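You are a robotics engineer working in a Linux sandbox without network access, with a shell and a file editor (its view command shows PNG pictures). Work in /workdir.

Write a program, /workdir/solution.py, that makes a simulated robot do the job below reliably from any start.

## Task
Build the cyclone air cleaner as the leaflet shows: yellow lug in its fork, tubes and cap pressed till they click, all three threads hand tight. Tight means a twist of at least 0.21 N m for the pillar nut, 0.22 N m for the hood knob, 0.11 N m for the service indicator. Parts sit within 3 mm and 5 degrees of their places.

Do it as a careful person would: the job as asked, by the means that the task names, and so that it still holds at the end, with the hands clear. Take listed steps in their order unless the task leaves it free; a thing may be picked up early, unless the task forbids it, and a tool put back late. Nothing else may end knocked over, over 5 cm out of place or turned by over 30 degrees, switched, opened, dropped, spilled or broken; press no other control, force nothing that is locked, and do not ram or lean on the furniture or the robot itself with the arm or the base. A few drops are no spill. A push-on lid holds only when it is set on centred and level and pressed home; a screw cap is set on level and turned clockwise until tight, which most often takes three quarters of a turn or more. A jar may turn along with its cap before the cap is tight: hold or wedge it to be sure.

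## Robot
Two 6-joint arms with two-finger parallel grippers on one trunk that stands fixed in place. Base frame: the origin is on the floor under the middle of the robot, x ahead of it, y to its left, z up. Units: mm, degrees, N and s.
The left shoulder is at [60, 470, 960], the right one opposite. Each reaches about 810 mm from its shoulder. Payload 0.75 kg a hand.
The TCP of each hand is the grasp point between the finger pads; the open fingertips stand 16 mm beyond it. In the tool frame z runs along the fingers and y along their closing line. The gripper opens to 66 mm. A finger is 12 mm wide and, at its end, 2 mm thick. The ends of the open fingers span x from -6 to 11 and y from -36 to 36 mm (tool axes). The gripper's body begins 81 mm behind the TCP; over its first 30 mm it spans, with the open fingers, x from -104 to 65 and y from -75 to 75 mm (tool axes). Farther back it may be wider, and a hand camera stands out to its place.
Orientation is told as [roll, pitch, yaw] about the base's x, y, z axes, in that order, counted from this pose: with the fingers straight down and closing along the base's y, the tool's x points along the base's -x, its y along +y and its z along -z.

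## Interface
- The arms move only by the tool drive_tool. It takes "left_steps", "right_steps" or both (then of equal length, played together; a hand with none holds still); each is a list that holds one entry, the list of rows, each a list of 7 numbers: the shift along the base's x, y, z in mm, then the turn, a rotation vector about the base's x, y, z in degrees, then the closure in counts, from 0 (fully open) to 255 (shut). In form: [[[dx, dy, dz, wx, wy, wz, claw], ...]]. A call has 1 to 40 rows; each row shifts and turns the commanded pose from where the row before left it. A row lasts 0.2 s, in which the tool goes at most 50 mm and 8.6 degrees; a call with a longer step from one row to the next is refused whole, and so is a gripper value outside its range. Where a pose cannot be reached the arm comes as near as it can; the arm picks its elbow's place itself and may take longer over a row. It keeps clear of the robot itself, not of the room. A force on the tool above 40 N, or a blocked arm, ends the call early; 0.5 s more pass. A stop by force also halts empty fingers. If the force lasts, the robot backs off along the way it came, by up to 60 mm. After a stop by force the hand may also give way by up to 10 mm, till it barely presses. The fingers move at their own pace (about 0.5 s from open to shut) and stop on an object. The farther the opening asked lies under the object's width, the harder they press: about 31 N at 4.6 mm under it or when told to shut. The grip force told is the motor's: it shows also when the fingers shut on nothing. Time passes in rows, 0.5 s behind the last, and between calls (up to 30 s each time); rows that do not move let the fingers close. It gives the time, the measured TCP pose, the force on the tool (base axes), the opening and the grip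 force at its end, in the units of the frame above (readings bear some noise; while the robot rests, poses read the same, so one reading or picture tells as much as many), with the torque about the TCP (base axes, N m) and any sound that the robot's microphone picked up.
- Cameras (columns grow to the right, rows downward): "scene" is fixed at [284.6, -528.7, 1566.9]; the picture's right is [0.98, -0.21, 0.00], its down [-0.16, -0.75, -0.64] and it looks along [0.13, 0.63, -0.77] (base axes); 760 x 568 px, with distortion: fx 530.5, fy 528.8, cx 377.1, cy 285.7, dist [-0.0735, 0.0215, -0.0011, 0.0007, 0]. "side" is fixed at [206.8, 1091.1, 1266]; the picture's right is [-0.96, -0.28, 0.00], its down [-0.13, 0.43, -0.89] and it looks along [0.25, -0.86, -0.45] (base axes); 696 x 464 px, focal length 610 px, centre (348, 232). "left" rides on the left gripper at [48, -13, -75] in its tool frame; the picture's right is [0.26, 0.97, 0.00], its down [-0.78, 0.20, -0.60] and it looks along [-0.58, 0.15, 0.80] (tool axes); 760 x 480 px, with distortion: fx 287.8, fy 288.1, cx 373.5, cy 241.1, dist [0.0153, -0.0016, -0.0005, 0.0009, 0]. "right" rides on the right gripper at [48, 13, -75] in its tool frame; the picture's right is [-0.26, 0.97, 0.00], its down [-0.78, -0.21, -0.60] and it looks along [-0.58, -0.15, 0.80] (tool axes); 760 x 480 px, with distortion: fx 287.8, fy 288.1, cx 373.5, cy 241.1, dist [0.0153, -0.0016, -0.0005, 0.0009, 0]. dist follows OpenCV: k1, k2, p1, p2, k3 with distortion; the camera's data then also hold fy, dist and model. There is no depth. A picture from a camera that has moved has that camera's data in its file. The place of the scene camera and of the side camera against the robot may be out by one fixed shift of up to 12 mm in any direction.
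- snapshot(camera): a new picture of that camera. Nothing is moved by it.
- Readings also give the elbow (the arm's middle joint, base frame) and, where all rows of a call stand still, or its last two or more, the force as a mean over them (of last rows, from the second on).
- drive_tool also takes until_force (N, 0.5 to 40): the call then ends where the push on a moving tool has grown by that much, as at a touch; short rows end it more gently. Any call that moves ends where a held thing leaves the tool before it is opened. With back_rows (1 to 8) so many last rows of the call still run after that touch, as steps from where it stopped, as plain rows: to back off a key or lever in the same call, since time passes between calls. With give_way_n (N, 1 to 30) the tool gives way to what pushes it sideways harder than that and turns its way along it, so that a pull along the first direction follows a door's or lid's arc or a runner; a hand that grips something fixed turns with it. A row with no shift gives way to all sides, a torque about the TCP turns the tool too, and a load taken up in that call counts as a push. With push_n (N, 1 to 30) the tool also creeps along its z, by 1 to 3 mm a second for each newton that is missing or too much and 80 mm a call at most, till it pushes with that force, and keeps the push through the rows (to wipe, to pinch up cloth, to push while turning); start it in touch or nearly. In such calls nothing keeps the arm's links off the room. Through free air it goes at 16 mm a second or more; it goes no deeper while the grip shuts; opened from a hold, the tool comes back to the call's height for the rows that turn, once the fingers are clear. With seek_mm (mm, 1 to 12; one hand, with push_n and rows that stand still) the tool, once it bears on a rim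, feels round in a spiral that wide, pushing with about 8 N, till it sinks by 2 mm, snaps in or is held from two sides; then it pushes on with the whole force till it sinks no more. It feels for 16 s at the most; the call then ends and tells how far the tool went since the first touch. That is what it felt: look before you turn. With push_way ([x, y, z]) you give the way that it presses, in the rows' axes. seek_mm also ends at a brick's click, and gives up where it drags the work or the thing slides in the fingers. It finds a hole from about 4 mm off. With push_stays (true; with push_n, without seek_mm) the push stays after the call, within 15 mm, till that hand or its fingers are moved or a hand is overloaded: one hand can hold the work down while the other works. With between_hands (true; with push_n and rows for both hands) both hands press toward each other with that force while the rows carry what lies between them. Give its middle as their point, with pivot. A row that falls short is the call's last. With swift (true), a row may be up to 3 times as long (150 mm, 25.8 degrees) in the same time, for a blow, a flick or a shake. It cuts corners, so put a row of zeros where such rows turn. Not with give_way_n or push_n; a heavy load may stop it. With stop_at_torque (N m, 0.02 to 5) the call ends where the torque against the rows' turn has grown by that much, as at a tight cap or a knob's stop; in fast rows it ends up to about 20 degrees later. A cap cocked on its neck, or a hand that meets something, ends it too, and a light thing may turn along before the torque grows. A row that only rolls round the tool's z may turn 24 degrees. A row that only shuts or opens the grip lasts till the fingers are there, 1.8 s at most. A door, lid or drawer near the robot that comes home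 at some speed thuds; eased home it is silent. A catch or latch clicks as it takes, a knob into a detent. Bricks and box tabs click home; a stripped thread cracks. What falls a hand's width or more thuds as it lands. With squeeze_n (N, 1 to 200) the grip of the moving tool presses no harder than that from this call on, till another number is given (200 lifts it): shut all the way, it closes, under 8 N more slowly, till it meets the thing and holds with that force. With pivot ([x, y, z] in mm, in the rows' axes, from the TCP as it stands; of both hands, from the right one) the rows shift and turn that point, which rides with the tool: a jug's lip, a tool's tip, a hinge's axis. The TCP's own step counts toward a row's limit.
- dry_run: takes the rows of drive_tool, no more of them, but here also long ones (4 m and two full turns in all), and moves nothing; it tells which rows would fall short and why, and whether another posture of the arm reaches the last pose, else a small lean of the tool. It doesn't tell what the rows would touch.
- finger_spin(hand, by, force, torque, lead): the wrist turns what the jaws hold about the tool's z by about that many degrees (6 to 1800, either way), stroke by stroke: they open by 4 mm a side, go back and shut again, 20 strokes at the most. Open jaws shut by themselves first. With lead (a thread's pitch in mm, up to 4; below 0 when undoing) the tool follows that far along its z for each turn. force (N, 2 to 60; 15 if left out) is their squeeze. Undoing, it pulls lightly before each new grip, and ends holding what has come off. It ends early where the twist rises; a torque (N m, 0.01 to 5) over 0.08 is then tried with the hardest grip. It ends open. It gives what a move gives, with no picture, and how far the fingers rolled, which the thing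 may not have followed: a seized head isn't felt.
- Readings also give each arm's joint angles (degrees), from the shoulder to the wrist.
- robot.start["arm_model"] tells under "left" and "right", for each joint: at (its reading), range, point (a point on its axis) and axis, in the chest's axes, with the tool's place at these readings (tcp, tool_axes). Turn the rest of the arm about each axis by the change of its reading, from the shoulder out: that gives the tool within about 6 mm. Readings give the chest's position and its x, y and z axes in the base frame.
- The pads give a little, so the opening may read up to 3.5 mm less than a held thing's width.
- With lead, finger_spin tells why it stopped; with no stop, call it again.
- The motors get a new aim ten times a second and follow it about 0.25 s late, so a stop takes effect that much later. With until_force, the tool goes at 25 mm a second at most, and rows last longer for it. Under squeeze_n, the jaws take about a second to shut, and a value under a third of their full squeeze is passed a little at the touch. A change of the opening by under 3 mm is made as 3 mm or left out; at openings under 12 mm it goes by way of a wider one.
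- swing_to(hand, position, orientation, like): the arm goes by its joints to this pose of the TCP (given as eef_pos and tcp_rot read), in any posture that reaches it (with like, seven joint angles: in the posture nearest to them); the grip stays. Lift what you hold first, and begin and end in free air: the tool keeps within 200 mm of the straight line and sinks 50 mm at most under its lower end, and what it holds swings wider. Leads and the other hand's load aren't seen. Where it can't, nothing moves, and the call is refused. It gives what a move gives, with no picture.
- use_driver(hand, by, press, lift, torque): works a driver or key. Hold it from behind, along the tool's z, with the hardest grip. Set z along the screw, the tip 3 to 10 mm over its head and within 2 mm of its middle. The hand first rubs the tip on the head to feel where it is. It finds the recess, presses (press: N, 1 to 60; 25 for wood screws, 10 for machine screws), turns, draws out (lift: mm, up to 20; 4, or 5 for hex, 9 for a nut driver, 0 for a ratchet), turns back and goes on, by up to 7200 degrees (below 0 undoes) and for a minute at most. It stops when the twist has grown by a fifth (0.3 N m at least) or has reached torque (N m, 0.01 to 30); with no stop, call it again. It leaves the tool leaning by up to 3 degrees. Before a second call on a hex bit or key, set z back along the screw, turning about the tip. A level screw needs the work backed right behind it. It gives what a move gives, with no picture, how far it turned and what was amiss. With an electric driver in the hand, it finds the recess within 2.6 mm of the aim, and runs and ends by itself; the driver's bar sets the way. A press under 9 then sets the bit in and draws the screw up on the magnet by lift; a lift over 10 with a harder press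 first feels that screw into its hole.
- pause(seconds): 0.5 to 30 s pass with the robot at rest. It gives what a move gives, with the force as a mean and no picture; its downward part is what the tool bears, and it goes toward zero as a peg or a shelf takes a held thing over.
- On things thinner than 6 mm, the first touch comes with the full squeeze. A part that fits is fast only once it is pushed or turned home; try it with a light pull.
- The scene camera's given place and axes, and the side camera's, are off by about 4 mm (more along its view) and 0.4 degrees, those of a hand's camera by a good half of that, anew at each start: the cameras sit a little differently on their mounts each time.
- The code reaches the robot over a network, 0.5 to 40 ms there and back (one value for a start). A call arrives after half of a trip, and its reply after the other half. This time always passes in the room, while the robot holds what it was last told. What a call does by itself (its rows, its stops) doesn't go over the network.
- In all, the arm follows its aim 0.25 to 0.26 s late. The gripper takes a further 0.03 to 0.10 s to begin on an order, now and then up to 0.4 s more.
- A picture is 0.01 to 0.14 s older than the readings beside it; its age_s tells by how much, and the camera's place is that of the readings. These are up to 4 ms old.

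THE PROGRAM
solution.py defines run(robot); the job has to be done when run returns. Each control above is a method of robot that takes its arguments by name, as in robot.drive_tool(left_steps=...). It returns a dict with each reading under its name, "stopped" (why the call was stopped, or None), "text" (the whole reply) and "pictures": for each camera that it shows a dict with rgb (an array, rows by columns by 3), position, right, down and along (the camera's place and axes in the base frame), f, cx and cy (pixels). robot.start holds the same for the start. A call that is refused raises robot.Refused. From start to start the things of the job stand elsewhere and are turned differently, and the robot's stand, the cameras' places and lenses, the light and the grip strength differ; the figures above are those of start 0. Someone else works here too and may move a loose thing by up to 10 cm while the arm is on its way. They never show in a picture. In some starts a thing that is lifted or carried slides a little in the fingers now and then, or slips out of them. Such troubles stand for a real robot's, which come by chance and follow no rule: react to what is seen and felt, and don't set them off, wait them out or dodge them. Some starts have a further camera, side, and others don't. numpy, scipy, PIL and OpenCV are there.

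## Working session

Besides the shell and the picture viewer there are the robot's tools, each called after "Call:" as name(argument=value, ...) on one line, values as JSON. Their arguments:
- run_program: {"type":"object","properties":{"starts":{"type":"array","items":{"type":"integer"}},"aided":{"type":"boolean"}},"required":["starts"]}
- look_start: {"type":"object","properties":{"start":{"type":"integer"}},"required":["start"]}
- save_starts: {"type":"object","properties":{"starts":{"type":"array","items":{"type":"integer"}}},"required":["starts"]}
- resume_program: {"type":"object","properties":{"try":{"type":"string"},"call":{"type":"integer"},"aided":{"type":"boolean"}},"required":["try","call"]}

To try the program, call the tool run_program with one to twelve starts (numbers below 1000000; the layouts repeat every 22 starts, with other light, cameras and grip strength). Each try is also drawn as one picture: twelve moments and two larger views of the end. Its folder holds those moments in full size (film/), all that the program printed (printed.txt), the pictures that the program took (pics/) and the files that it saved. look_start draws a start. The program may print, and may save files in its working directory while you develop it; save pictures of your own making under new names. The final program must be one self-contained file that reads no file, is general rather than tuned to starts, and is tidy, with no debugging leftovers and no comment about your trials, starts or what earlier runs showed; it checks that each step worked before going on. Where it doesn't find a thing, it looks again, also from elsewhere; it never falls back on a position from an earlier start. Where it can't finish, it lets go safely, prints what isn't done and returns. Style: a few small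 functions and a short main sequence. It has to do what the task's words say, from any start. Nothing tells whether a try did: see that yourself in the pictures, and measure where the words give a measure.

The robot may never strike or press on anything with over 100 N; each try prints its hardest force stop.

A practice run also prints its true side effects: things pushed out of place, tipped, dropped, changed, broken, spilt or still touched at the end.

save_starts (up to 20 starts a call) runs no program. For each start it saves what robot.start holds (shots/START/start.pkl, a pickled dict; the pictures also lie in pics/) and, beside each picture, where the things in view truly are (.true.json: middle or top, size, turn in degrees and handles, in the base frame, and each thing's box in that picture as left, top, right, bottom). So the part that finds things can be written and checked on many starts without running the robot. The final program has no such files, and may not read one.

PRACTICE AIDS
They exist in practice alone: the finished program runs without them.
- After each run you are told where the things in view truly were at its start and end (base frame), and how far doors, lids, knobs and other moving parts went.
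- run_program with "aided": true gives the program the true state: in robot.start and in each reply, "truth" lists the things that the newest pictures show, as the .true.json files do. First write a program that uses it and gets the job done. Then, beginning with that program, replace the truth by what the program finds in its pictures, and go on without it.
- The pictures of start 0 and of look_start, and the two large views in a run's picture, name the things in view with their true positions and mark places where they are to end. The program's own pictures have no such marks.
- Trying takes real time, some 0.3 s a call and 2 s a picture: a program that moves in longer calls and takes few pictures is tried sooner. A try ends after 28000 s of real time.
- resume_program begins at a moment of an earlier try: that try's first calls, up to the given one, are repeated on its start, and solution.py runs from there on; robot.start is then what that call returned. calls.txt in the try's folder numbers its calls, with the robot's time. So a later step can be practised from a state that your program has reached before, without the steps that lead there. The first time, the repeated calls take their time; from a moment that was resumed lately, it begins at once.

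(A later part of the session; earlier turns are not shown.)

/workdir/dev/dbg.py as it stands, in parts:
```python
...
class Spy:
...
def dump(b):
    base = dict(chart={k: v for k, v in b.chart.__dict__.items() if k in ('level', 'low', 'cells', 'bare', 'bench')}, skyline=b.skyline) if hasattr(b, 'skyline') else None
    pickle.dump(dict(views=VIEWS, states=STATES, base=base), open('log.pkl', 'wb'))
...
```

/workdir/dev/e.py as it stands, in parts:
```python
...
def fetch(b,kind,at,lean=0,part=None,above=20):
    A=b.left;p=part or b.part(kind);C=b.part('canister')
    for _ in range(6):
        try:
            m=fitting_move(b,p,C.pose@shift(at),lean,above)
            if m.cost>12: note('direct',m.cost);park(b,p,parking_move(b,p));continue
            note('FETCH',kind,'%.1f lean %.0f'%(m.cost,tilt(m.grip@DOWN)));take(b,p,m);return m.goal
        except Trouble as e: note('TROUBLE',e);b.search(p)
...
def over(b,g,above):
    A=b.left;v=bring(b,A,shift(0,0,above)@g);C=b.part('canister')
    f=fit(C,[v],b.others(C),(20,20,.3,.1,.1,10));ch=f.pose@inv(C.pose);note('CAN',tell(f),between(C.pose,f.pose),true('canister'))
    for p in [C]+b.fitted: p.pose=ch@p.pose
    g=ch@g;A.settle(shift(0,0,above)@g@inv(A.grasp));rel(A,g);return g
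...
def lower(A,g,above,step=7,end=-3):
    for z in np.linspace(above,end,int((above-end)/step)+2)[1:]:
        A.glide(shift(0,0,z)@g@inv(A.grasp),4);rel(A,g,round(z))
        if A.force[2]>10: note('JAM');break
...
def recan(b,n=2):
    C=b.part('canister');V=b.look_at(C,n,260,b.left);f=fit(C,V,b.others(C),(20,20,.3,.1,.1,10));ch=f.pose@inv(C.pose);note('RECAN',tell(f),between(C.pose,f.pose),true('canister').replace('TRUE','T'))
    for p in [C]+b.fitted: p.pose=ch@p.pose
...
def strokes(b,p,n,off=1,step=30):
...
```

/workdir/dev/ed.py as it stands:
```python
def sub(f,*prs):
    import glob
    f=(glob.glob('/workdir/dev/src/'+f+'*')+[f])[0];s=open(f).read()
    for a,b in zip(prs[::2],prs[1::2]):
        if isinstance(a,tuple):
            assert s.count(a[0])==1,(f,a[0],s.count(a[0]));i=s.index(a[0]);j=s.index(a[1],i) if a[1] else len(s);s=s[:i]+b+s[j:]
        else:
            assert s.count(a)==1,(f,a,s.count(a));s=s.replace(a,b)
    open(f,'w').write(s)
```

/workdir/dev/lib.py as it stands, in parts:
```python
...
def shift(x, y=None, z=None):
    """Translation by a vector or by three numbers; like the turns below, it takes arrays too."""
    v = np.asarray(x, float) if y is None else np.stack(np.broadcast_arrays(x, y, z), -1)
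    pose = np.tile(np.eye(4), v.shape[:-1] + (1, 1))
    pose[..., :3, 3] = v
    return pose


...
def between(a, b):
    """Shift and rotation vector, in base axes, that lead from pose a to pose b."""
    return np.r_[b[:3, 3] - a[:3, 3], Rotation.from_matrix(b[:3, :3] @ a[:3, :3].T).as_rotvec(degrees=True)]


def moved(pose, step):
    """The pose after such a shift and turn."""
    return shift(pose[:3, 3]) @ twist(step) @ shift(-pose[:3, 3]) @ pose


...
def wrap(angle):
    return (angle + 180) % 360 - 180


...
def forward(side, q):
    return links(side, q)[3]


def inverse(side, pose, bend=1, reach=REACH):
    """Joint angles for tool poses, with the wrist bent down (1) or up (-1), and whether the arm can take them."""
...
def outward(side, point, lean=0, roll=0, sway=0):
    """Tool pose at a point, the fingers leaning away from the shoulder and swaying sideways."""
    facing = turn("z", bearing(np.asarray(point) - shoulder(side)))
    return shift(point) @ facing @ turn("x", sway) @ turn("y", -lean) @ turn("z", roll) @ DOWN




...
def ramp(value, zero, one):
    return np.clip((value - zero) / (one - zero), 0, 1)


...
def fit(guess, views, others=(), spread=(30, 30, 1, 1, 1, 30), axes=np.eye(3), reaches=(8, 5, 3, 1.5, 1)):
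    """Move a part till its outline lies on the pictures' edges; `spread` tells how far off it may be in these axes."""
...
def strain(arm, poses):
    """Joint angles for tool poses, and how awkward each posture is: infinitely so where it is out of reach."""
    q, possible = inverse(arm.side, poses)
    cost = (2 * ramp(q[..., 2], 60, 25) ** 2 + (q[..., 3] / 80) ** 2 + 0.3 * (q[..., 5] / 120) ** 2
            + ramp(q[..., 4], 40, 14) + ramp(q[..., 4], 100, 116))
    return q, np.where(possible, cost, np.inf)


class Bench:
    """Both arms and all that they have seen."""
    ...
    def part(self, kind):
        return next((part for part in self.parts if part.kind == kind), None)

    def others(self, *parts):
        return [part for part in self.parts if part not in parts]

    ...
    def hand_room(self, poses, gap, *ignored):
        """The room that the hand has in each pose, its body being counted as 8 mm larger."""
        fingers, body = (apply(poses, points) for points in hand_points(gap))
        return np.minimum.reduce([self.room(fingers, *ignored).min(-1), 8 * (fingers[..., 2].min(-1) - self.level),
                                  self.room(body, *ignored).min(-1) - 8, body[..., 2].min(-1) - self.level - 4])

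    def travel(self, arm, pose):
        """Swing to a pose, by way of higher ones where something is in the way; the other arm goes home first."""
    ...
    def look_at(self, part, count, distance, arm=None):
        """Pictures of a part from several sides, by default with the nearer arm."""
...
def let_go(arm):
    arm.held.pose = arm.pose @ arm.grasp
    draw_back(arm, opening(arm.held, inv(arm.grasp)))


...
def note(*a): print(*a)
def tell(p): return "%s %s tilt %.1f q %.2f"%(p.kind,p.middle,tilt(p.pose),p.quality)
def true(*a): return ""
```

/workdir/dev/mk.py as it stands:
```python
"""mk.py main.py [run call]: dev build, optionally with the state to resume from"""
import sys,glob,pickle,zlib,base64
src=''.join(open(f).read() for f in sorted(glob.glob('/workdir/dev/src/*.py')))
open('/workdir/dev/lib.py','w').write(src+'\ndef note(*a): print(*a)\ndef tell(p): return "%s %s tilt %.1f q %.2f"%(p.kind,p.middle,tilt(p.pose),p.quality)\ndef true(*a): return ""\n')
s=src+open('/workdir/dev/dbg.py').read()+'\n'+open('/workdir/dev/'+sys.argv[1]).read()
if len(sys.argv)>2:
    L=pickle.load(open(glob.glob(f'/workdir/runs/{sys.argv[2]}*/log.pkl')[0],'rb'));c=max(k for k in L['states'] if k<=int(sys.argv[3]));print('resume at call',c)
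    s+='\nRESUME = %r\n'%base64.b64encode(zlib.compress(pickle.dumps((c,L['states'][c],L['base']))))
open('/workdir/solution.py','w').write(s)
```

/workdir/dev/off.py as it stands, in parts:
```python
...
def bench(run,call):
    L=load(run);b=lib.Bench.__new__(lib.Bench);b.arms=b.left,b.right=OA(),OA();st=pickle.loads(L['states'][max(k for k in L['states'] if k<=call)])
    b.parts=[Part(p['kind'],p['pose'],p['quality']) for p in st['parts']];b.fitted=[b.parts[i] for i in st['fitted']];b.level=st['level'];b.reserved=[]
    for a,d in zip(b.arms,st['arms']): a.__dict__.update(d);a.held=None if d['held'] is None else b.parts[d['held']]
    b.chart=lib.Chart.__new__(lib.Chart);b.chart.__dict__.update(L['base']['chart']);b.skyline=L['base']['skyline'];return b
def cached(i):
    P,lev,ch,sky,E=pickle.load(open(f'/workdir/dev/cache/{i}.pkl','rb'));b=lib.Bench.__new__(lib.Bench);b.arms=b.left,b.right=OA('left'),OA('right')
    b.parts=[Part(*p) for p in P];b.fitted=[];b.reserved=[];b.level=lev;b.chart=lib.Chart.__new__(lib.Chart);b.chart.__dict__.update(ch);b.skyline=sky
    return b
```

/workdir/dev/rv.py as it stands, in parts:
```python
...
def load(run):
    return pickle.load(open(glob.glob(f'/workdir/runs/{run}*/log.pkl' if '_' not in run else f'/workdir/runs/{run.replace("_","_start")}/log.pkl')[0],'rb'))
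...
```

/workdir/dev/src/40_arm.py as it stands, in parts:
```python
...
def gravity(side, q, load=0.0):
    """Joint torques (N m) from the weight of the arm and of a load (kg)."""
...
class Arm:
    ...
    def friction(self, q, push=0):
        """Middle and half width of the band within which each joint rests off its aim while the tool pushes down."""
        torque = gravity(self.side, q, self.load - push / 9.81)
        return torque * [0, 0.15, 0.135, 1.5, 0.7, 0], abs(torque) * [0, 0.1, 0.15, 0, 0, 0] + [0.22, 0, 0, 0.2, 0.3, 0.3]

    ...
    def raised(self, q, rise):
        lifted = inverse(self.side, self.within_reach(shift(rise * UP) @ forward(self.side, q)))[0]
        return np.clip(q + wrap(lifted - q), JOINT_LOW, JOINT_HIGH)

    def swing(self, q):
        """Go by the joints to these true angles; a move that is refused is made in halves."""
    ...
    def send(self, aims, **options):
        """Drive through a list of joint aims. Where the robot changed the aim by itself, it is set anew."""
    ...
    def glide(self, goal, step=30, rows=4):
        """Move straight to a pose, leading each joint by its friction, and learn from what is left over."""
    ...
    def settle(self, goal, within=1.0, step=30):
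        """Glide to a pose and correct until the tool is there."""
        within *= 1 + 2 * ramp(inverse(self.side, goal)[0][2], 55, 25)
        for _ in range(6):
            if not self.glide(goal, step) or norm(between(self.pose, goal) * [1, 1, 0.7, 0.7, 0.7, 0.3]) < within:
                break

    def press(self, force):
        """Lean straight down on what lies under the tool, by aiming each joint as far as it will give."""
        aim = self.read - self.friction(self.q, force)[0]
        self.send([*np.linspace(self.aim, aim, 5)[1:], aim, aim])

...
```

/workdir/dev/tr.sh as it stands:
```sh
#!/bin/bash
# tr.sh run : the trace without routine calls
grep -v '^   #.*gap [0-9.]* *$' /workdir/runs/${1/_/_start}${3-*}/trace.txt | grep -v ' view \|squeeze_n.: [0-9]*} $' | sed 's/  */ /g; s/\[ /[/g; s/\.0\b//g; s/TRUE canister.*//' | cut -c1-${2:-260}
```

```bash
cd /workdir/dev; export OMP_NUM_THREADS=1 OPENBLAS_NUM_THREADS=1; cat /tmp/find2.out; python - <<'E'
from ed import sub
sub('40', ('    def glide(self','    def settle('), '''    def glide(self, goal, step=30, rows=4):
        """Move straight to a pose, leading each joint by its friction, and learn from what is left over."""
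        start, q = self.pose, self.q
        way = between(start, goal)
        count = int(max(norm(way[:3]) / step + 1, norm(way[3:]) / 6 + 1, rows))
        lead, anchor, sense, aims = self.aim - q, q, np.zeros(6, int), []
        for i in range(count):
            q = q + wrap(inverse(self.side, moved(start, way * (i + 1) / count), np.sign(q[4]))[0] - q)
            moving = abs(q - anchor) > [0.04, 0.04, 0.06, 0.15, 0.1, 0.3]
            sense, anchor = np.where(moving, np.sign(q - anchor), sense).astype(int), np.where(moving, q, anchor)
            sag, band = self.friction(q)
            lead = np.where(sense, sense * band - sag + self.slack[sense, range(6)] - self.offset, lead)
            aims.append(q + lead)
        arrived = self.send(aims)
        if arrived:
            self.slack[sense, range(6)] += np.clip(0.5 * (q - self.q), -0.3, 0.3) * abs(sense) * ramp(q[2], 25, 65)
        return arrived

''')
E
cat > m2.py <<'E'
def main(b):
    A=b.left;rng=np.random.default_rng(1);D=[];n=0
    while n<30:
        g=outward(-1,(rng.uniform(380,600),rng.uniform(150,450),rng.uniform(900,1000)),*[(0,rng.uniform(-150,150),0),(rng.uniform(-10,60),rng.uniform(-150,150),rng.uniform(-70,70))][n%3>0])
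        q,c=strain(A,g)
        if c>3 or b.hand_room(g[None],66)[0]<25: continue
        n+=1;b.travel(A,shift(0,0,25)@g);rec=[]
        for rows in (4,):
            for k in range(4):
                A.glide(g,30,rows);rec.append(('g',A.aim,A.read,q-A.offset,between(g,A.pose)))
        # joint ramps of known size and speed
        for rows in (1,3,6):
            for s in (1,-1):
                d=rng.choice([-1,1],6) if s>0 else -d
                sag,band=A.friction(A.q);goal=A.read+d*rng.uniform(.1,.6,6)*[1,1,1,2,2,2];a0=A.read-sag+d*band*.8;a1=goal-sag+d*band
                A.send(list(np.linspace(a0,a1,rows+1)[1:]));rec.append((rows,A.aim,A.read,goal,d))
        D.append(rec);note('P',q,*['%.1f'%norm(r[4][:2]) for r in rec[:4]],'z',*['%.1f'%r[4][2] for r in rec[:4]])
    pickle.dump((D,A.offset),open('d.pkl','wb'))
E
python mk.py m2.py 011 91
```

```text
14 51s lev 740.6 rms 1.0  rac 59 can 53 hea 53 mai 57 hoo 72 saf 52 cap 60 nut 50 ind 55 was 48 kno 73 tub 39 17 lug 0.5
15 47s lev 738.4 rms 1.0  rac 76 can 61 hea 60 mai 55 hoo 76 saf 48 cap 55 nut 44 ind 58 was 75 kno 71 tub 44 17 lug 2.1
16 53s lev 736.0 rms 1.2  rac 62 can 58 hea 57 mai 53 hoo 71 saf 49 cap 68 nut 47 ind 60 was 72 kno 62 tub 47 17 lug 5.6
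17 54s lev 740.3 rms 1.2  rac 67 can 59 hea 62 mai 55 hoo 68 saf 45 cap 37 nut 45 ind 61 was 62 kno 59 tub 43 17 lug 3.7
18 50s lev 738.0 rms 0.9  rac 75 can 60 hea 58 mai 45 hoo 78 saf 44 cap 64 nut 43 ind 64 was 71 kno 68 tub 42 17 lug 6.4
19 50s lev 740.2 rms 0.8  rac 75 can 51 hea 55 mai 54 hoo 77 saf 45 cap 63 nut 46 ind 64 was 67 kno 66 tub 43 17 lug 4.6
20 49s lev 743.5 rms 1.5  rac 64 can 53 hea 53 mai 51 hoo 74 saf 43 cap 62 nut 36 ind 48 was 60 kno 46 tub 36 17 lug 3.7
21 50s lev 739.6 rms 1.0  rac 72 can 47 hea 55 mai 50 hoo 71 saf 49 cap 67 nut 43 ind 54 was 72 kno 66 tub 35 ERR541 17 lug 1.5
resume at call 91
```

Call:
resume_program(try="011_start0", call=91, aided=true)

```text
start 0: the program ran to its end; ended at 580 s after 333 calls; force stops 0; side effects: none; picture: runs/032_start0/film.png
truly, at the start (base frame, mm): cleaner canister middle [602.0, 262.0, 794.0], turned 57.0 degrees; safety element middle [514.0, 507.0, 769.0], turned -169.0 degrees; main element middle [487.0, 630.0, 782.0], turned 91.0 degrees; sealing washer middle [394.0, -118.0, 765.0], turned -81.0 degrees; cyclone head middle [647.0, 532.0, 786.0], turned -97.0 degrees; rain hood middle [607.0, -1.0, 758.0], turned -87.0 degrees; pillar nut middle [621.0, -179.0, 751.0], turned -130.0 degrees; hood knob middle [505.0, -251.0, 751.0], turned 6.0 degrees; service indicator middle [330.0, -194.0, 754.0], turned 91.0 degrees; transit cap middle [397.0, -257.0, 747.0], turned 86.0 degrees; swirl tube middle [346.0, 214.0, 752.0], turned -68.0 degrees; swirl tube middle [409.0, 343.0, 752.0], turned -57.0 degrees; swirl tube middle [366.0, 115.0, 752.0], turned 45.0 degrees; swirl tube middle [346.0, 328.0, 752.0], turned -101.0 degrees; swirl tube middle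 [422.0, 236.0, 753.0], turned 178.0 degrees; swirl tube middle [394.0, 286.0, 753.0], turned 44.0 degrees
truly, at the end (base frame, mm): cleaner canister middle [539.0, 311.0, 794.0], turned 60.0 degrees; safety element middle [514.0, 507.0, 769.0], turned -169.0 degrees; main element middle [487.0, 630.0, 782.0], turned 91.0 degrees; sealing washer middle [394.0, -118.0, 765.0], turned -81.0 degrees; cyclone head middle [647.0, 532.0, 786.0], turned -97.0 degrees; rain hood middle [607.0, -1.0, 758.0], turned -87.0 degrees; pillar nut middle [621.0, -179.0, 751.0], turned -130.0 degrees; hood knob middle [505.0, -251.0, 751.0], turned 6.0 degrees; service indicator middle [330.0, -194.0, 754.0], turned 91.0 degrees; transit cap middle [397.0, -257.0, 747.0], turned 86.0 degrees; swirl tube middle [346.0, 214.0, 752.0], turned -68.0 degrees; swirl tube middle [409.0, 343.0, 752.0], turned -57.0 degrees; swirl tube middle [366.0, 115.0, 752.0], turned 45.0 degrees; swirl tube middle [346.0, 328.0, 752.0], turned -101.0 degrees; swirl tube middle [405.0, 235.0, 752.0], turned -165.0 degrees; swirl tube middle [394.0, 286.0, 753.0], turned 44.0 degrees
```

```bash
cd /workdir/dev; ./tr.sh 032 200 | grep -iv refused | head -40; cat > an5.py <<'E'
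from off import *
D,off=pickle.load(open(glob.glob('/workdir/runs/032*/d.pkl')[0],'rb'))
for rows in (1,3,6):
    X=np.array([[(r[3]-p[2])*r[4],(r[2]-p[2])*r[4]] for rec in D for p,r in zip(rec,rec[1:]) if r[0]==rows])
    print(rows,' | '.join('%.2f %+.2f s%.2f'%(*(c:=np.polyfit(X[:,0,j],X[:,1,j],1)),np.std(X[:,1,j]-np.polyval(c,X[:,0,j]))) for j in range(6)))
E
python an5.py
```

```text
P [4.6 19.2 92.3 -0. 68.6 134.6] 2.4 9.9 0.9 8.2 z -0.7 -1 -0.5 1.6
P [17.1 16.2 115.5 76.6 32. 37.1] 0.7 1.1 5.9 1.3 z 1 0.7 1.4 1
P [30.6 13.3 89.4 11.1 79.5 -44.7] 0.4 2.4 2.5 1.2 z -1.1 -1.4 1.7 -1.4
P [19.1 31. 69.8 0. 79.2 -31.3] 0.4 0.3 2.1 0.4 z 0.2 -1.2 1 2.6
P [53.2 36.8 87.2 -77.4 66.4 -59.8] 2.1 1.4 1.4 0.8 z 4.2 0.2 2.6 2.1
P [27.5 36.8 75.6 -57.4 74.3 -18.9] 0.6 0.5 1.1 0.3 z 0.6 -1.1 0.4 -0.9
P [37.7 16.6 96.3 -0. 67.1 145.1] 1.6 0.9 2.6 1.7 z 0.6 -1.7 -1.8 0.6
P [49. 38.6 79.9 -70.1 77.7 -78.3] 0.7 0.4 0.8 0.8 z 0.9 -1.1 -0.9 1.9
P [8.7 31.5 79. 53.3 72.5 -17.6] 3.3 1.8 1.4 0.6 z 4.5 1.5 3.8 0.5
P [5.4 36.6 64.1 0. 79.3 -37.1] 1.9 0.7 1 0.8 z 0.2 -1.3 -0.5 0.8
P [4.6 15. 107.5 70.2 58.9 24.1] 2 0.1 0.9 1.1 z 3.1 -1 -1.4 -0.9
P [43.6 13.9 134.2 -113.2 61.3 118.3] 3.5 1 0.6 0.8 z 4.1 0.9 -0.2 -0.9
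P [19.6 26.1 75.2 -0. 78.7 24.1] 0.5 1.8 1 1.3 z 0.3 1.2 -0.2 0.2
P [12.6 15.9 118.1 115.5 26.7 -6. ] 0.7 0.5 0.8 1.3 z 2.4 1.2 -0.6 -2.3
P [1.3 15.1 128.1 82.5 64.4 -42.4] 2.3 0.6 0.4 0.8 z 1.1 -0.2 -0.4 -0.5
P [20.7 50.6 36.2 0. 93.1 -22.6] 1 0.9 0.5 0.7 z 6 1.5 -1 -1.7
P [52.1 29.8 82.9 -36.8 71.4 -40. ] 1.1 1.4 0.5 0.4 z 0.9 0.2 -0.7 -0.5
P [35.5 5.3 123.8 -77.1 55.2 1.2] 1.7 0.6 0.6 0.4 z 1.3 -0.5 -0.4 -0.1
P [32.7 40. 54.5 -0. 85.5 136.3] 2.1 0.9 0.6 0.9 z 0.7 -0.6 -0.2 -0.7
P [24.4 21.5 133. -122.5 61.7 101.8] 0.9 0.4 0.1 0.2 z 3.3 -0.8 2.5 0.7
P [-3.9 34. 70.8 42.8 82.7 39.9] 1.2 0.7 0.4 0.6 z 0.1 -1 1 2.1
P [8.7 25.2 73. -0. 81.8 23.9] 1.4 2.7 1.5 0.9 z 0.9 0.9 0.1 -0.9
P [31.5 19.9 76.1 -15.4 92.1 131.3] 0.9 0.4 0.4 0.6 z 0.1 -0.4 -0.7 -0.1
P [29.9 30. 81. -26.2 74.9 34.5] 0.7 0.8 0.7 1.1 z 1.4 -0.4 -1.2 0.3
P [40. 17.5 95.8 0. 66.8 -44.1] 2.2 1.2 1 1.5 z 0.8 0.3 -1.1 -0.3
P [47.4 13.3 137.1 -110. 53.1 -162. ] 0.8 0.8 1.6 1.3 z 1.7 0.4 -0.2 -1
P [30.9 0.3 126.4 16.2 23.8 -139.6] 0.6 0.7 0.8 1 z 0.5 -0.1 0.2 1
P [31.1 39. 46.4 0. 94.6 -83.7] 1 0.6 0.3 0.2 z 0.9 -0.3 -0.3 0.6
P [40.9 -3.3 122.7 -46.3 50.9 71. ] 0.4 0.6 1 0.8 z 0.6 -1.2 1.5 0.7
P [39. -0.5 123.9 -36.7 52.5 -34.1] 0.7 0 1.1 0.9 z 0.3 -0.7 -0 0.4
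1 1.06 +0.06 s0.11 | 0.82 -0.04 s0.16 | 1.16 -0.02 s0.21 | 1.05 -0.06 s0.32 | 0.92 +0.10 s0.22 | 0.83 +0.28 s0.21
3 0.93 +0.08 s0.09 | 0.73 +0.01 s0.14 | 1.00 +0.14 s0.20 | 1.09 -0.06 s0.36 | 0.89 +0.15 s0.22 | 0.87 +0.27 s0.24
6 0.90 +0.10 s0.09 | 0.91 -0.02 s0.11 | 0.78 +0.21 s0.17 | 0.61 +0.30 s0.37 | 0.77 +0.23 s0.23 | 0.82 +0.22 s0.26
```

```bash
cd /workdir/dev; export OMP_NUM_THREADS=1 OPENBLAS_NUM_THREADS=1; cat > an5.py <<'E'
from off import *
print(bench('011',91).left.slack)
D,off=pickle.load(open(glob.glob('/workdir/runs/032*/d.pkl')[0],'rb'))
R=[(n,k+1,r[1],r[2],r[2]-p[2],r[1]-p[1],lib.gravity(-1,r[2]+off)) for n,rec in enumerate(D) for k,(p,r) in enumerate(zip(rec,rec[1:]))]
n,k,aim,read,dq,da,G=map(np.array,zip(*R))
for j in range(6):
    m=abs(dq[:,j])>[.1,.1,.15,.25,.2,.3][j];s=np.sign(dq[m,j]);y=(read-aim)[m,j];X=np.c_[G[m,j],-s,-s*abs(G[m,j]),1+0*s]
    c=np.linalg.lstsq(X,y,rcond=1e-3)[0];e=y-X@c
    within=np.sqrt(np.mean([np.var(e[n[m]==i],ddof=1) for i in set(n[m]) if (n[m]==i).sum()>2]))
    print(j+1,m.sum(),'sag %.3f band %.2f + %.3f|G| bias %.2f'%tuple(c),'G rms %.1f'%np.sqrt(np.mean(G[:,j]**2)),'res %.2f within %.2f'%(e.std(),within),'by call',np.array([e[k[m]==i].std() for i in range(1,10)]))
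for r in D[0][:10]+D[8][:10]: print(r[0],r[1]-D[0][0][1] if r is None else '', 'aim',r[1][:5],'read-aim',(r[2]-r[1])[:5])
E
python an5.py
```

```text
[[ 0.    0.    0.    0.    0.    0.  ]
 [ 0.   -0.07  0.16  0.   -0.12  0.  ]
 [-1.22 -0.24  0.25  0.    0.42  0.  ]]
1 204 sag 0.000 band 0.14 + 0.000|G| bias -0.01 G rms 0.0 res 0.09 within 0.09 by call [0.08 0.07 0.09 0.1  0.1  0.1  0.09 0.08 0.09]
2 173 sag 0.132 band 0.14 + 0.085|G| bias 0.13 G rms 6.7 res 0.13 within 0.13 by call [0.17 0.14 0.14 0.16 0.14 0.1  0.14 0.09 0.11]
3 205 sag 0.117 band 0.50 + -0.050|G| bias 0.05 G rms 3.3 res 0.20 within 0.19 by call [0.34 0.14 0.21 0.18 0.19 0.19 0.15 0.16 0.15]
4 191 sag 0.578 band 0.13 + 0.095|G| bias 0.01 G rms 0.3 res 0.24 within 0.22 by call [0.25 0.13 0.32 0.19 0.21 0.19 0.26 0.17 0.34]
5 213 sag 0.336 band 0.17 + 0.153|G| bias -0.01 G rms 0.3 res 0.21 within 0.21 by call [0.28 0.18 0.16 0.24 0.15 0.21 0.16 0.22 0.2 ]
6 201 sag 1.951 band 0.14 + -2.294|G| bias -0.04 G rms 0.0 res 0.25 within 0.24 by call [0.28 0.35 0.28 0.16 0.26 0.23 0.21 0.17 0.34]
g  aim [ 4.64 18.46 92.6   0.85 68.6 ] read-aim [ 0.05  0.43 -0.13 -0.4   0.39]
g  aim [ 3.22 18.42 91.67  0.97 68.33] read-aim [ 0.05  0.46  0.88 -0.09  0.03]
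g  aim [ 4.87 18.39 91.59  0.45 68.42] read-aim [-0.11  0.5   0.83  0.26 -0.1 ]
g  aim [ 3.52 17.   91.56  0.43 68.65] read-aim [ 0.14  1.71  0.72  0.06 -0.13]
1  aim [ 2.96 16.74 92.59  1.63 67.74] read-aim [ 0.34  1.73 -0.13 -0.4   0.39]
1  aim [ 3.69 18.45 91.28  0.53 69.4 ] read-aim [-0.25  0.09  1.1   0.25 -0.5 ]
3  aim [ 2.76 16.57 91.18  1.3  70.4 ] read-aim [ 0.37  1.64  0.92 -0.39 -0.59]
3  aim [ 3.5  18.3  92.63 -0.14 68.42] read-aim [-0.16  0.17  0.16  0.33 -0.11]
6  aim [ 3.98 18.68 93.24 -0.53 66.99] read-aim [-0.19  0.27 -0.05  0.04  0.34]
6  aim [ 3.22 16.87 92.06  0.66 68.54] read-aim [ 0.1   1.61  0.63 -0.03 -0.01]
g  aim [ 8.52 30.89 78.98 55.66 72.04] read-aim [ 0.21  0.29 -0.08 -0.54  0.17]
g  aim [ 8.56 30.92 79.1  54.9  72.59] read-aim [ 0.13  0.38  0.16  0.13 -0.33]
g  aim [ 8.87 29.35 78.24 54.6  72.65] read-aim [-0.15  1.92  0.45 -0.08  0.22]
g  aim [ 8.89 29.31 79.04 54.31 72.13] read-aim [-0.13  1.9   0.14 -0.11  0.13]
1  aim [ 8.04 28.88 79.62 53.79 71.63] read-aim [ 0.01  2.09 -0.04  0.01  0.27]
1  aim [ 8.56 30.76 78.19 55.61 72.6 ] read-aim [-0.08  0.2   1.21 -0.58 -0.55]
3  aim [ 7.74 30.79 79.64 54.57 72.78] read-aim [ 0.02  0.41  0.05  0.06 -0.03]
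3  aim [ 8.23 29.02 78.3  56.81 72.33] read-aim [-0.15  2.17  0.42 -0.71  0.38]
6  aim [ 8.89 31.05 77.25 55.6  74.05] read-aim [-0.14  0.28  0.85 -0.06 -0.49]
6  aim [ 8.07 28.91 78.38 57.44 72.34] read-aim [ 0.18  1.97  0.11 -0.61  0.08]
```

```bash
cd /workdir/dev; export OMP_NUM_THREADS=1 OPENBLAS_NUM_THREADS=1; python - <<'E'
from ed import sub
sub('40', ('    def glide(self','    def press('), '''    def glide(self, goal, step=30, learn=0.0):
        """Move straight to a pose, leading each joint that has to turn by its friction; learn from what is left over."""
        start, q = self.pose, self.q
        way = between(start, goal)
        count = int(max(norm(way[:3]) / step, norm(way[3:]) / 6, 2)) + 1
        anchor, sense, aims = q, np.zeros(6, int), []
        for i in range(count):
            q = q + wrap(inverse(self.side, moved(start, way * (i + 1) / count), np.sign(q[4]))[0] - q)
            moving = abs(q - anchor) > [0.07, 0.07, 0.1, 0.25, 0.15, 0.4]
            sense, anchor = np.where(moving, np.sign(q - anchor), sense).astype(int), np.where(moving, q, anchor)
            sag, band = self.friction(q)
            aims.append(q - self.offset - sag + sense * band + self.slack[sense, range(6)])
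        arrived = self.send(aims)
        self.slack[sense, range(6)] += learn * arrived * np.clip(q - self.q, -0.5, 0.5) * abs(sense) * ramp(q[2], 25, 65)
        return arrived

    def settle(self, goal, within=1.0, step=30):
        """Glide through free air to a pose and correct until the tool is there; returns how far off it still is."""
        within *= 1 + ramp(inverse(self.side, goal)[0][2], 55, 25)
        for attempt in range(10):
            arrived = self.glide(goal, step, learn=0.2)
            off = norm(between(self.pose, goal) * [1, 1, 0.5, 0.7, 0.7, 0.3])
            if off < within * (1 + attempt / 10) or not arrived:
                break
        return off

''', 'torque * [0, 0.15, 0.135, 1.5, 0.7, 0], abs(torque) * [0, 0.1, 0.15, 0, 0, 0] + [0.22, 0, 0, 0.2, 0.3, 0.3]',
'torque * [0, 0.15, 0.135, 0.7, 0.5, 0], abs(torque) * [0, 0.085, 0.05, 0.1, 0.1, 0] + [0.14, 0.12, 0.18, 0.13, 0.18, 0.14]')
E
cat > m2.py <<'E'
def run(robot):
    b=Bench(Spy(robot));b.right.swing(b.right.home)
    A=b.left;rng=np.random.default_rng(1);D=[];n=0
    while n<16:
        g=outward(-1,(rng.uniform(380,600),rng.uniform(150,450),rng.uniform(960,1000)),*[(0,rng.uniform(-150,150),0),(rng.uniform(-10,60),rng.uniform(-150,150),rng.uniform(-60,60))][n%2>0])
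        q,c=strain(A,g)
        if c>3: continue
        n+=1;A.swing(A.raised(q,25));n0=A.robot.n;e=A.settle(g);n0=A.robot.n-n0;rec=[('g',A.aim,A.read,0,between(g,A.pose))]
        for k in range(1,9):
            h=shift(0,0,-4*k)@g;A.glide(h,4);rec.append(('g',A.aim,A.read,0,between(h,A.pose)))
        D.append(rec);note('P',q.round(),n0,'|',*['%.1f'%norm(r[4][:2]) for r in rec],'z rms %.1f'%np.sqrt(np.mean([r[4][2]**2 for r in rec])))
    note(A.slack*100);pickle.dump((D,A.offset),open('d.pkl','wb'))
E
python mk.py m2.py
```

```text
(no output)
```

Call:
run_program(starts=[5,12,19], aided=true)

```text
start 5: the program ran to its end; ended at 198 s after 163 calls; force stops 0; side effects: none; picture: runs/033_start5/film.png
truly, at the start (base frame, mm): cleaner canister middle [537.0, 150.0, 794.0], turned -90.0 degrees; safety element middle [399.0, 415.0, 769.0], turned 126.0 degrees; main element middle [377.0, 266.0, 782.0], turned -23.0 degrees; sealing washer middle [383.0, -200.0, 768.0], turned -90.0 degrees; cyclone head middle [630.0, 482.0, 786.0], turned -121.0 degrees; rain hood middle [615.0, -115.0, 758.0], turned -90.0 degrees; pillar nut middle [501.0, -223.0, 750.0], turned 49.0 degrees; hood knob middle [574.0, -314.0, 751.0], turned -13.0 degrees; service indicator middle [327.0, -305.0, 754.0], turned -14.0 degrees; transit cap middle [641.0, -255.0, 747.0], turned -50.0 degrees; swirl tube middle [653.0, 113.0, 752.0], turned 125.0 degrees; swirl tube middle [370.0, 2.0, 752.0], turned -90.0 degrees; swirl tube middle [401.0, 103.0, 752.0], turned -158.0 degrees; swirl tube middle [353.0, 67.0, 752.0], turned -13.0 degrees; swirl tube middle [423.0, 22.0, 753.0], turned -125.0 degrees; swirl tube middle [317.0, -51.0, 753.0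], turned 16.0 degrees
truly, at the end (base frame, mm): cleaner canister middle [537.0, 150.0, 794.0], turned -90.0 degrees; safety element middle [399.0, 415.0, 769.0], turned 126.0 degrees; main element middle [377.0, 266.0, 782.0], turned -23.0 degrees; sealing washer middle [383.0, -200.0, 768.0], turned -90.0 degrees; cyclone head middle [630.0, 482.0, 786.0], turned -121.0 degrees; rain hood middle [615.0, -115.0, 758.0], turned -90.0 degrees; pillar nut middle [501.0, -223.0, 750.0], turned 49.0 degrees; hood knob middle [574.0, -314.0, 751.0], turned -13.0 degrees; service indicator middle [327.0, -305.0, 754.0], turned -14.0 degrees; transit cap middle [641.0, -255.0, 747.0], turned -50.0 degrees; swirl tube middle [653.0, 113.0, 752.0], turned 125.0 degrees; swirl tube middle [370.0, 2.0, 752.0], turned -90.0 degrees; swirl tube middle [401.0, 103.0, 752.0], turned -158.0 degrees; swirl tube middle [353.0, 67.0, 752.0], turned -13.0 degrees; swirl tube middle [423.0, 22.0, 753.0], turned -125.0 degrees; swirl tube middle [317.0, -51.0, 753.0], turned 16.0 degrees

start 12: the program ran to its end; ended at 208 s after 168 calls; force stops 0; side effects: none; picture: runs/033_start12/film.png
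truly, at the start (base frame, mm): cleaner canister middle [567.0, 196.0, 794.0], turned 101.0 degrees; safety element middle [367.0, 412.0, 769.0], turned -49.0 degrees; main element middle [430.0, 537.0, 782.0], turned -25.0 degrees; sealing washer middle [383.0, -150.0, 768.0], turned -90.0 degrees; cyclone head middle [602.0, 481.0, 786.0], turned 14.0 degrees; rain hood middle [593.0, -75.0, 758.0], turned -90.0 degrees; pillar nut middle [447.0, -150.0, 803.0], turned -90.0 degrees; hood knob middle [513.0, -270.0, 751.0], turned 137.0 degrees; service indicator middle [446.0, -294.0, 754.0], turned 165.0 degrees; transit cap middle [527.0, -213.0, 747.0], turned -161.0 degrees; swirl tube middle [375.0, 117.0, 752.0], turned 43.0 degrees; swirl tube middle [325.0, -93.0, 753.0], turned -38.0 degrees; swirl tube middle [386.0, -284.0, 752.0], turned 87.0 degrees; swirl tube middle [419.0, 208.0, 752.0], turned 32.0 degrees; swirl tube middle [603.0, -215.0, 752.0], turned 141.0 degrees; swirl tube middle [388.0, 71.0, 752.0], turned 70.0 degrees
truly, at the end (base frame, mm): cleaner canister middle [567.0, 196.0, 794.0], turned 101.0 degrees; safety element middle [367.0, 412.0, 769.0], turned -49.0 degrees; main element middle [430.0, 537.0, 782.0], turned -25.0 degrees; sealing washer middle [383.0, -150.0, 768.0], turned -90.0 degrees; cyclone head middle [602.0, 481.0, 786.0], turned 14.0 degrees; rain hood middle [593.0, -75.0, 758.0], turned -90.0 degrees; pillar nut middle [447.0, -150.0, 803.0], turned -90.0 degrees; hood knob middle [513.0, -270.0, 751.0], turned 137.0 degrees; service indicator middle [446.0, -294.0, 754.0], turned 165.0 degrees; transit cap middle [527.0, -213.0, 747.0], turned -161.0 degrees; swirl tube middle [375.0, 117.0, 752.0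], turned 43.0 degrees; swirl tube middle [325.0, -93.0, 753.0], turned -38.0 degrees; swirl tube middle [386.0, -284.0, 752.0], turned 87.0 degrees; swirl tube middle [419.0, 208.0, 752.0], turned 32.0 degrees; swirl tube middle [603.0, -215.0, 752.0], turned 141.0 degrees; swirl tube middle [388.0, 71.0, 752.0], turned 70.0 degrees

start 19: the program ran to its end; ended at 209 s after 172 calls; force stops 0; side effects: none; picture: runs/033_start19/film.png
truly, at the start (base frame, mm): cleaner canister middle [541.0, 172.0, 794.0], turned 1.0 degrees; safety element middle [383.0, 315.0, 769.0], turned 134.0 degrees; main element middle [510.0, 559.0, 782.0], turned -169.0 degrees; sealing washer middle [383.0, -250.0, 768.0], turned -98.0 degrees; cyclone head middle [550.0, 395.0, 786.0], turned -81.0 degrees; rain hood middle [615.0, -165.0, 758.0], turned -90.0 degrees; pillar nut middle [476.0, -361.0, 760.0], turned -71.0 degrees; hood knob middle [517.0, -32.0, 751.0], turned 77.0 degrees; service indicator middle [422.0, -398.0, 754.0], turned -54.0 degrees; transit cap middle [565.0, -295.0, 747.0], turned 11.0 degrees; swirl tube middle [411.0, 14.0, 752.0], turned -67.0 degrees; swirl tube middle [328.0, 178.0, 752.0], turned 41.0 degrees; swirl tube middle [561.0, -387.0, 752.0], turned -145.0 degrees; swirl tube middle [615.0, -369.0, 752.0], turned 94.0 degrees; swirl tube middle [614.0, -38.0, 753.0], turned 154.0 degrees; swirl tube middle [502.0, -88.0, 752.0], turned -5.0 degrees
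truly, at the end (base frame, mm): cleaner canister middle [541.0, 172.0, 794.0], turned 1.0 degrees; safety element middle [383.0, 315.0, 769.0], turned 134.0 degrees; main element middle [510.0, 559.0, 782.0], turned -169.0 degrees; sealing washer middle [383.0, -250.0, 768.0], turned -98.0 degrees; cyclone head middle [550.0, 395.0, 786.0], turned -81.0 degrees; rain hood middle [615.0, -165.0, 758.0], turned -90.0 degrees; pillar nut middle [476.0, -361.0, 760.0], turned -71.0 degrees; hood knob middle [517.0, -32.0, 751.0], turned 77.0 degrees; service indicator middle [422.0, -398.0, 754.0], turned -54.0 degrees; transit cap middle [565.0, -295.0, 747.0], turned 11.0 degrees; swirl tube middle [411.0, 14.0, 752.0], turned -67.0 degrees; swirl tube middle [328.0, 178.0, 752.0], turned 41.0 degrees; swirl tube middle [561.0, -387.0, 752.0], turned -145.0 degrees; swirl tube middle [615.0, -369.0, 752.0], turned 94.0 degrees; swirl tube middle [614.0, -38.0, 753.0], turned 154.0 degrees; swirl tube middle [502.0, -88.0, 752.0], turned -5.0 degrees
```

```bash
cd /workdir/dev; ./tr.sh 033_5 200 | grep -iv refused | head -20; for s in 12 19; do ./tr.sh 033_$s | tail -3; done; cat > an5.py <<'E'
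from off import *
for f in sorted(glob.glob('/workdir/runs/%s*/d.pkl'%sys.argv[1])):
  D,off=pickle.load(open(f,'rb'));L=np.array([[norm(r[4][:2]) for r in rec] for rec in D]);print(f,'lateral',np.percentile(L[:,1:],[50,90,100]))
  R=[(n,k+1,r[1],r[2],r[2]-p[2],r[1]-p[1],lib.gravity(-1,r[2]+off)) for n,rec in enumerate(D) for k,(p,r) in enumerate(zip(rec,rec[1:]))]
  n,k,aim,read,dq,da,G=map(np.array,zip(*R));print((read-aim).mean(0),(read-aim).std(0))
E
python an5.py 033
```

```text
P [5. 16. 86. -0. 77. 135.] 1 | 0.6 0.8 0.6 0 0.2 0.7 0.1 0.5 0.5 z rms 0.7
P [37. 7. 111. -51. 52. -14.] 1 | 0.5 0.8 0.4 0.7 0.8 0.6 0.6 0.7 1 z rms 0.8
P [25. 15. 88. 0. 77. -29.] 1 | 0.5 0.3 0.9 0.6 1 0.9 0.9 0.9 1 z rms 0.8
P [11. -6. 122. 53. 37. -26.] 1 | 0.7 0.7 0.6 0.6 0.7 0.6 0.6 0.6 0.7 z rms 0.7
P [5. 1. 104. 0. 75. -115.] 1 | 0.6 0.3 0.5 0.3 0.3 0.7 0.8 1.8 0.8 z rms 1.2
P [12. 20. 89. 52. 63. 49.] 2 | 0.9 0.2 0.2 0.6 0.8 0.3 0.6 0.9 0.6 z rms 0.9
P [13. 33. 55. 0. 92. -93.] 1 | 0.4 0.7 0.6 0.6 0.7 0.8 0.2 0.5 0.4 z rms 2.4
P [14. 26. 68. -19. 79. -140.] 1 | 0.4 1.5 0.6 1.1 0.5 1.2 1 0.7 0.4 z rms 1.4
P [8. 26. 70. 0. 84. -85.] 1 | 0.4 0.3 0.4 0.1 0.5 1.3 0.8 0.4 0.1 z rms 0.9
P [38. -8. 119. -35. 45. -117.] 1 | 1 0.6 0.8 0.9 0.8 0.8 0.4 0.7 0.6 z rms 0.5
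P [8. 37. 47. -0. 96. 48.] 1 | 0.2 0.2 0.5 0.1 0.7 0.1 0.4 0.6 0.6 z rms 1.4
P [39. 39. 48. -25. 80. -49.] 1 | 0.4 1 0.8 0.8 0.9 0.3 0.8 0.8 0.8 z rms 1
P [29. 12. 93. 0. 75. -71.] 1 | 0.1 0.2 0.5 0.7 0.5 0.5 0.7 1.5 0.9 z rms 0.7
P [31. -5. 132. -87. 36. 106.] 2 | 0.7 0.6 0.2 0.7 0.2 0.2 0.6 0.5 0.4 z rms 0.4
P [22. 15. 89. -0. 77. 149.] 1 | 0.4 0.3 0.1 0.3 0.4 0.4 0.4 0.7 0.4 z rms 0.6
P [25. -1. 109. -25. 61. -5.] 1 | 0.8 0.5 0.6 0.4 0.7 0.8 0.4 0.2 0.9 z rms 0.9
[[0. 0. 0. 0. 0. 0. ]
 [3.4 5. 11.7 0.7 0. 24.4]
 [-1.6 -1.9 -1.4 -10.4 -9.6 -3.4]]
[[0. 0. 0. 0. 0. 0. ]
 [-1.9 3. 11.3 2.7 -0.4 -6. ]
 [-0.2 -9.5 3.7 9.9 -21.5 -1.9]]
[[0. 0. 0. 0. 0. 0. ]
 [10.8 0.6 15. 5.6 -4.2 -2.9]
 [-3.3 -8.6 -3.5 1.2 -7.2 -13.9]]
/workdir/runs/033_start12/d.pkl lateral [0.56 1.06 1.79]
[ 0.01  0.38  0.08  0.03  0.25 -0.01] [0.1  0.45 0.23 0.27 0.26 0.24]
/workdir/runs/033_start19/d.pkl lateral [0.67 1.19 1.53]
[ 0.01  0.49  0.12  0.01  0.2  -0.05] [0.09 0.54 0.31 0.27 0.28 0.26]
/workdir/runs/033_start5/d.pkl lateral [0.59 0.92 1.83]
[ 0.01  0.44  0.12  0.05  0.15 -0.07] [0.07 0.53 0.28 0.25 0.29 0.25]
```

```bash
cd /workdir/dev; export OMP_NUM_THREADS=1 OPENBLAS_NUM_THREADS=1
cat > m1.py <<'E'
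def main(b):
    A=b.left;A.slack*=0;C=b.part('canister');recan(b)
    g=over(b,fetch(b,'indicator',(-112.5,0,36),90),14);lower(A,g,14,3);let_go(A);K=b.part('indicator');V=b.look_at(K,2,170);f=fit(K,V,b.others(K),(3,3,3,3,3,3));note(tell(f),true('indicator'));K.pose=f.pose
    if f.quality>.25: strokes(b,K,9,3.6,24)
    b.travel(A,forward(A.side,A.home))
E
cat e3.py m1.py > e.py; python mk.py e.py 011 91
```

```text
resume at call 91
```

Call:
resume_program(try="011_start0", call=91, aided=true)

```text
start 0: the program ran to its end; ended at 440 s after 256 calls; force stops 0; side effects: none; picture: runs/034_start0/film.png
truly, at the start (base frame, mm): cleaner canister middle [602.0, 262.0, 794.0], turned 57.0 degrees; safety element middle [514.0, 507.0, 769.0], turned -169.0 degrees; main element middle [487.0, 630.0, 782.0], turned 91.0 degrees; sealing washer middle [394.0, -118.0, 765.0], turned -81.0 degrees; cyclone head middle [647.0, 532.0, 786.0], turned -97.0 degrees; rain hood middle [607.0, -1.0, 758.0], turned -87.0 degrees; pillar nut middle [621.0, -179.0, 751.0], turned -130.0 degrees; hood knob middle [505.0, -251.0, 751.0], turned 6.0 degrees; service indicator middle [330.0, -194.0, 754.0], turned 91.0 degrees; transit cap middle [397.0, -257.0, 747.0], turned 86.0 degrees; swirl tube middle [346.0, 214.0, 752.0], turned -68.0 degrees; swirl tube middle [409.0, 343.0, 752.0], turned -57.0 degrees; swirl tube middle [366.0, 115.0, 752.0], turned 45.0 degrees; swirl tube middle [346.0, 328.0, 752.0], turned -101.0 degrees; swirl tube middle [422.0, 236.0, 753.0], turned 178.0 degrees; swirl tube middle [394.0, 286.0, 753.0], turned 44.0 degrees
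truly, at the end (base frame, mm): cleaner canister middle [567.0, 336.0, 794.0], turned 61.0 degrees; safety element middle [514.0, 507.0, 769.0], turned -169.0 degrees; main element middle [487.0, 630.0, 782.0], turned 91.0 degrees; sealing washer middle [394.0, -118.0, 765.0], turned -81.0 degrees; cyclone head middle [647.0, 532.0, 786.0], turned -97.0 degrees; rain hood middle [607.0, -1.0, 758.0], turned -87.0 degrees; pillar nut middle [621.0, -179.0, 751.0], turned -130.0 degrees; hood knob middle [505.0, -251.0, 751.0], turned 6.0 degrees; service indicator middle [510.0, 239.0, 799.0], turned -133.0 degrees; transit cap middle [397.0, -257.0, 747.0], turned 86.0 degrees; swirl tube middle [346.0, 214.0, 752.0], turned -68.0 degrees; swirl tube middle [409.0, 343.0, 752.0], turned -57.0 degrees; swirl tube middle [366.0, 115.0, 752.0], turned 45.0 degrees; swirl tube middle [346.0, 328.0, 752.0], turned -101.0 degrees; swirl tube middle [401.0, 234.0, 752.0], turned -165.0 degrees; swirl tube middle [394.0, 286.0, 753.0], turned 44.0 degrees
```

```bash
cd /workdir/dev; ./tr.sh 034 200 | grep -iv refused | tail -n +12 | head -50
```

```text
 down [1.8 0.4 2.1 0.1 -0.2 0.2] [0.7 0. 10.5]
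FETCH indicator 2.6 lean 45
hover indicator [414.8 41.4 772.5] tilt 89.7 yaw 40 q 0.53 moved [-2.8 4.6 0.5] TRUE indicator [411, 36, 772] yaw 152 tilt 90
gap 25.4 grasp off [1.1 0.1 0.5 0.2 0. 0.2]
in hand q 0.50 0.50 [0.6 0. 0.3 -0. 0. -0. ] [0.5 0.1 0.7 -0. 0.1 -0. ] indicator [482.6 216.5 847. ] tilt 0.8 yaw 79.9 q 0.50 TRUE indicator [482, 215, 844] yaw -134 tilt 1
CAN canister [536.8 315.2 792.8] tilt 0.3 yaw 60.3 q 0.54 [0.2 -0.4 0.3 0. 0. -0. ] 
 rel [-0.6 -0.5 14.4 0. 0. 0. ] F [-2.2 2.1 0. ]
 rel 11 [0.2 -1. 10.8 -0.1 -0.1 -0.2] F [-0.3 -0.6 0.6]
 rel 8 [-0.4 -0.6 8.4 0. 0.1 -0.2] F [-1.9 1.6 0.8]
 rel 6 [-0.9 -0.9 6. 0.2 0.2 -0.4] F [-2.1 0.6 4.2]
 rel 3 [-0.8 -0.9 5.9 0.4 0.2 -0.3] F [-7.5 6.9 7. ]
 rel 0 [-0.8 -0.7 5.8 0.4 0.2 -0.2] F [-2.5 0.3 10.6]
JAM
indicator [479.9 218. 801.9] tilt 0.2 yaw 80 q 0.51 TRUE indicator [479, 215, 802] yaw -134 tilt 0
STROKE 0 4 4 1 5 7 7 3 -1 6 0 4 5 at [0.4 0.1 -0.1] dz -0.8 [-0.7 0.2 10.8] 24.8 
 indicator [480.9 217.8 803.3] tilt 0.2 yaw 80 q 0.53 [-112.3 0.3 40.4] TRUE indicator [479, 216, 801] yaw -61 tilt 0 canister [538, 312, 794] yaw 60 tilt 0
STROKE 1 1 2 4 5 6 4 7 7 1 5 7 0 at [-0.2 -1.3 -0.8] dz -1.1 [1.3 -1.8 -8. ] 25.4 
 indicator [483.1 214.5 802.4] tilt 0.3 yaw 80 q 0.54 [-114.2 -3.3 39.5] TRUE indicator [481, 212, 800] yaw 12 tilt 0 canister [539, 309, 794] yaw 61 tilt 0
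STROKE 2 -1 5 1 8 6 4 3 4 2 5 3 2 at [-0.4 0. 0.1] dz -1.4 [-1.4 1.3 8.1] 24.8 
 indicator [484.6 213.7 801.7] tilt 0.3 yaw 80 q 0.53 [-114.1 -5. 38.9] TRUE indicator [482, 211, 799] yaw 85 tilt 0 canister [540, 309, 794] yaw 61 tilt 0
STROKE 3 -1 4 2 4 0 4 1 2 22 28 32 38 42 at [-0.2 -0.8 0.6] dz -2.4 [2.8 -2.2 -0.9] 24.8 
 indicator [480.2 214.9 800.9] tilt 0.3 yaw 80 q 0.53 [-115.2 -0.6 38.1] TRUE indicator [478, 213, 799] yaw -134 tilt 0 canister [538, 309, 794] yaw 60 tilt 0
 #244 319s drive l 3 [0.3 -1.5 0.1] p [476.6 208.2 824.9] F [-2. 1. 0.] Mz -0.01 gap 0 {'stopped': 'stopped in row 3 (left hand): the held thing left the tool; the commanded pose is now the measured o
STROKE 4 50 50 43 17 2 at [-0.5 -0. -1.7] dz 6.2 [1. -0.4 -0.7] 0 
 indicator [480.4 215.3 799.8] tilt 0.3 yaw 80 q 0.11 [-114.8 -0.5 37. ] TRUE indicator [496, 216, 799] yaw -132 tilt 0 canister [553, 313, 794] yaw 61 tilt 0
STROKE 5 8 -4 4 10 15 9 2 1 7 13 7 7 3 at [-0.1 -5.7 2.4] dz -13.9 [1.8 -2. 0. ] 0 
 indicator [481.4 215.5 798.9] tilt 0.3 yaw 80 q 0.05 [-114.1 -1.3 36.1] TRUE indicator [510, 222, 799] yaw -131 tilt 0 canister [564, 321, 794] yaw 63 tilt 0
STROKE 6 -2 4 3 2 -5 7 4 3 1 -2 8 -1 at [9.5 15.4 1.2] dz -2.3 [2.1 -1.9 -0.3] 0 
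 indicator [482.2 215.5 800. ] tilt 0.3 yaw 80 q 0.02 [-113.7 -2. 37.2] TRUE indicator [516, 228, 799] yaw -130 tilt 0 canister [569, 328, 794] yaw 63 tilt 0
STROKE 7 3 -3 2 0 0 1 -2 0 0 7 -2 5 at [8.8 15.7 0.6] dz -0 [3.6 -2. 0. ] 0 
 indicator [479.6 215.8 800.8] tilt 0.3 yaw 80 q 0.02 [-114.8 0.4 38. ] TRUE indicator [514, 233, 799] yaw -131 tilt 0 canister [569, 332, 794] yaw 62 tilt 0
STROKE 8 -2 -2 1 3 0 -3 1 -1 1 5 -3 -2 at [-0.6 1. -0.8] dz -4.7 [2.5 -1.7 -0.5] 0 
 indicator [479.8 216. 803.4] tilt 0.3 yaw 80 q 0.02 [-114.5 0.4 40.6] TRUE indicator [510, 239, 799] yaw -133 tilt 0 canister [567, 336, 794] yaw 61 tilt 0
```

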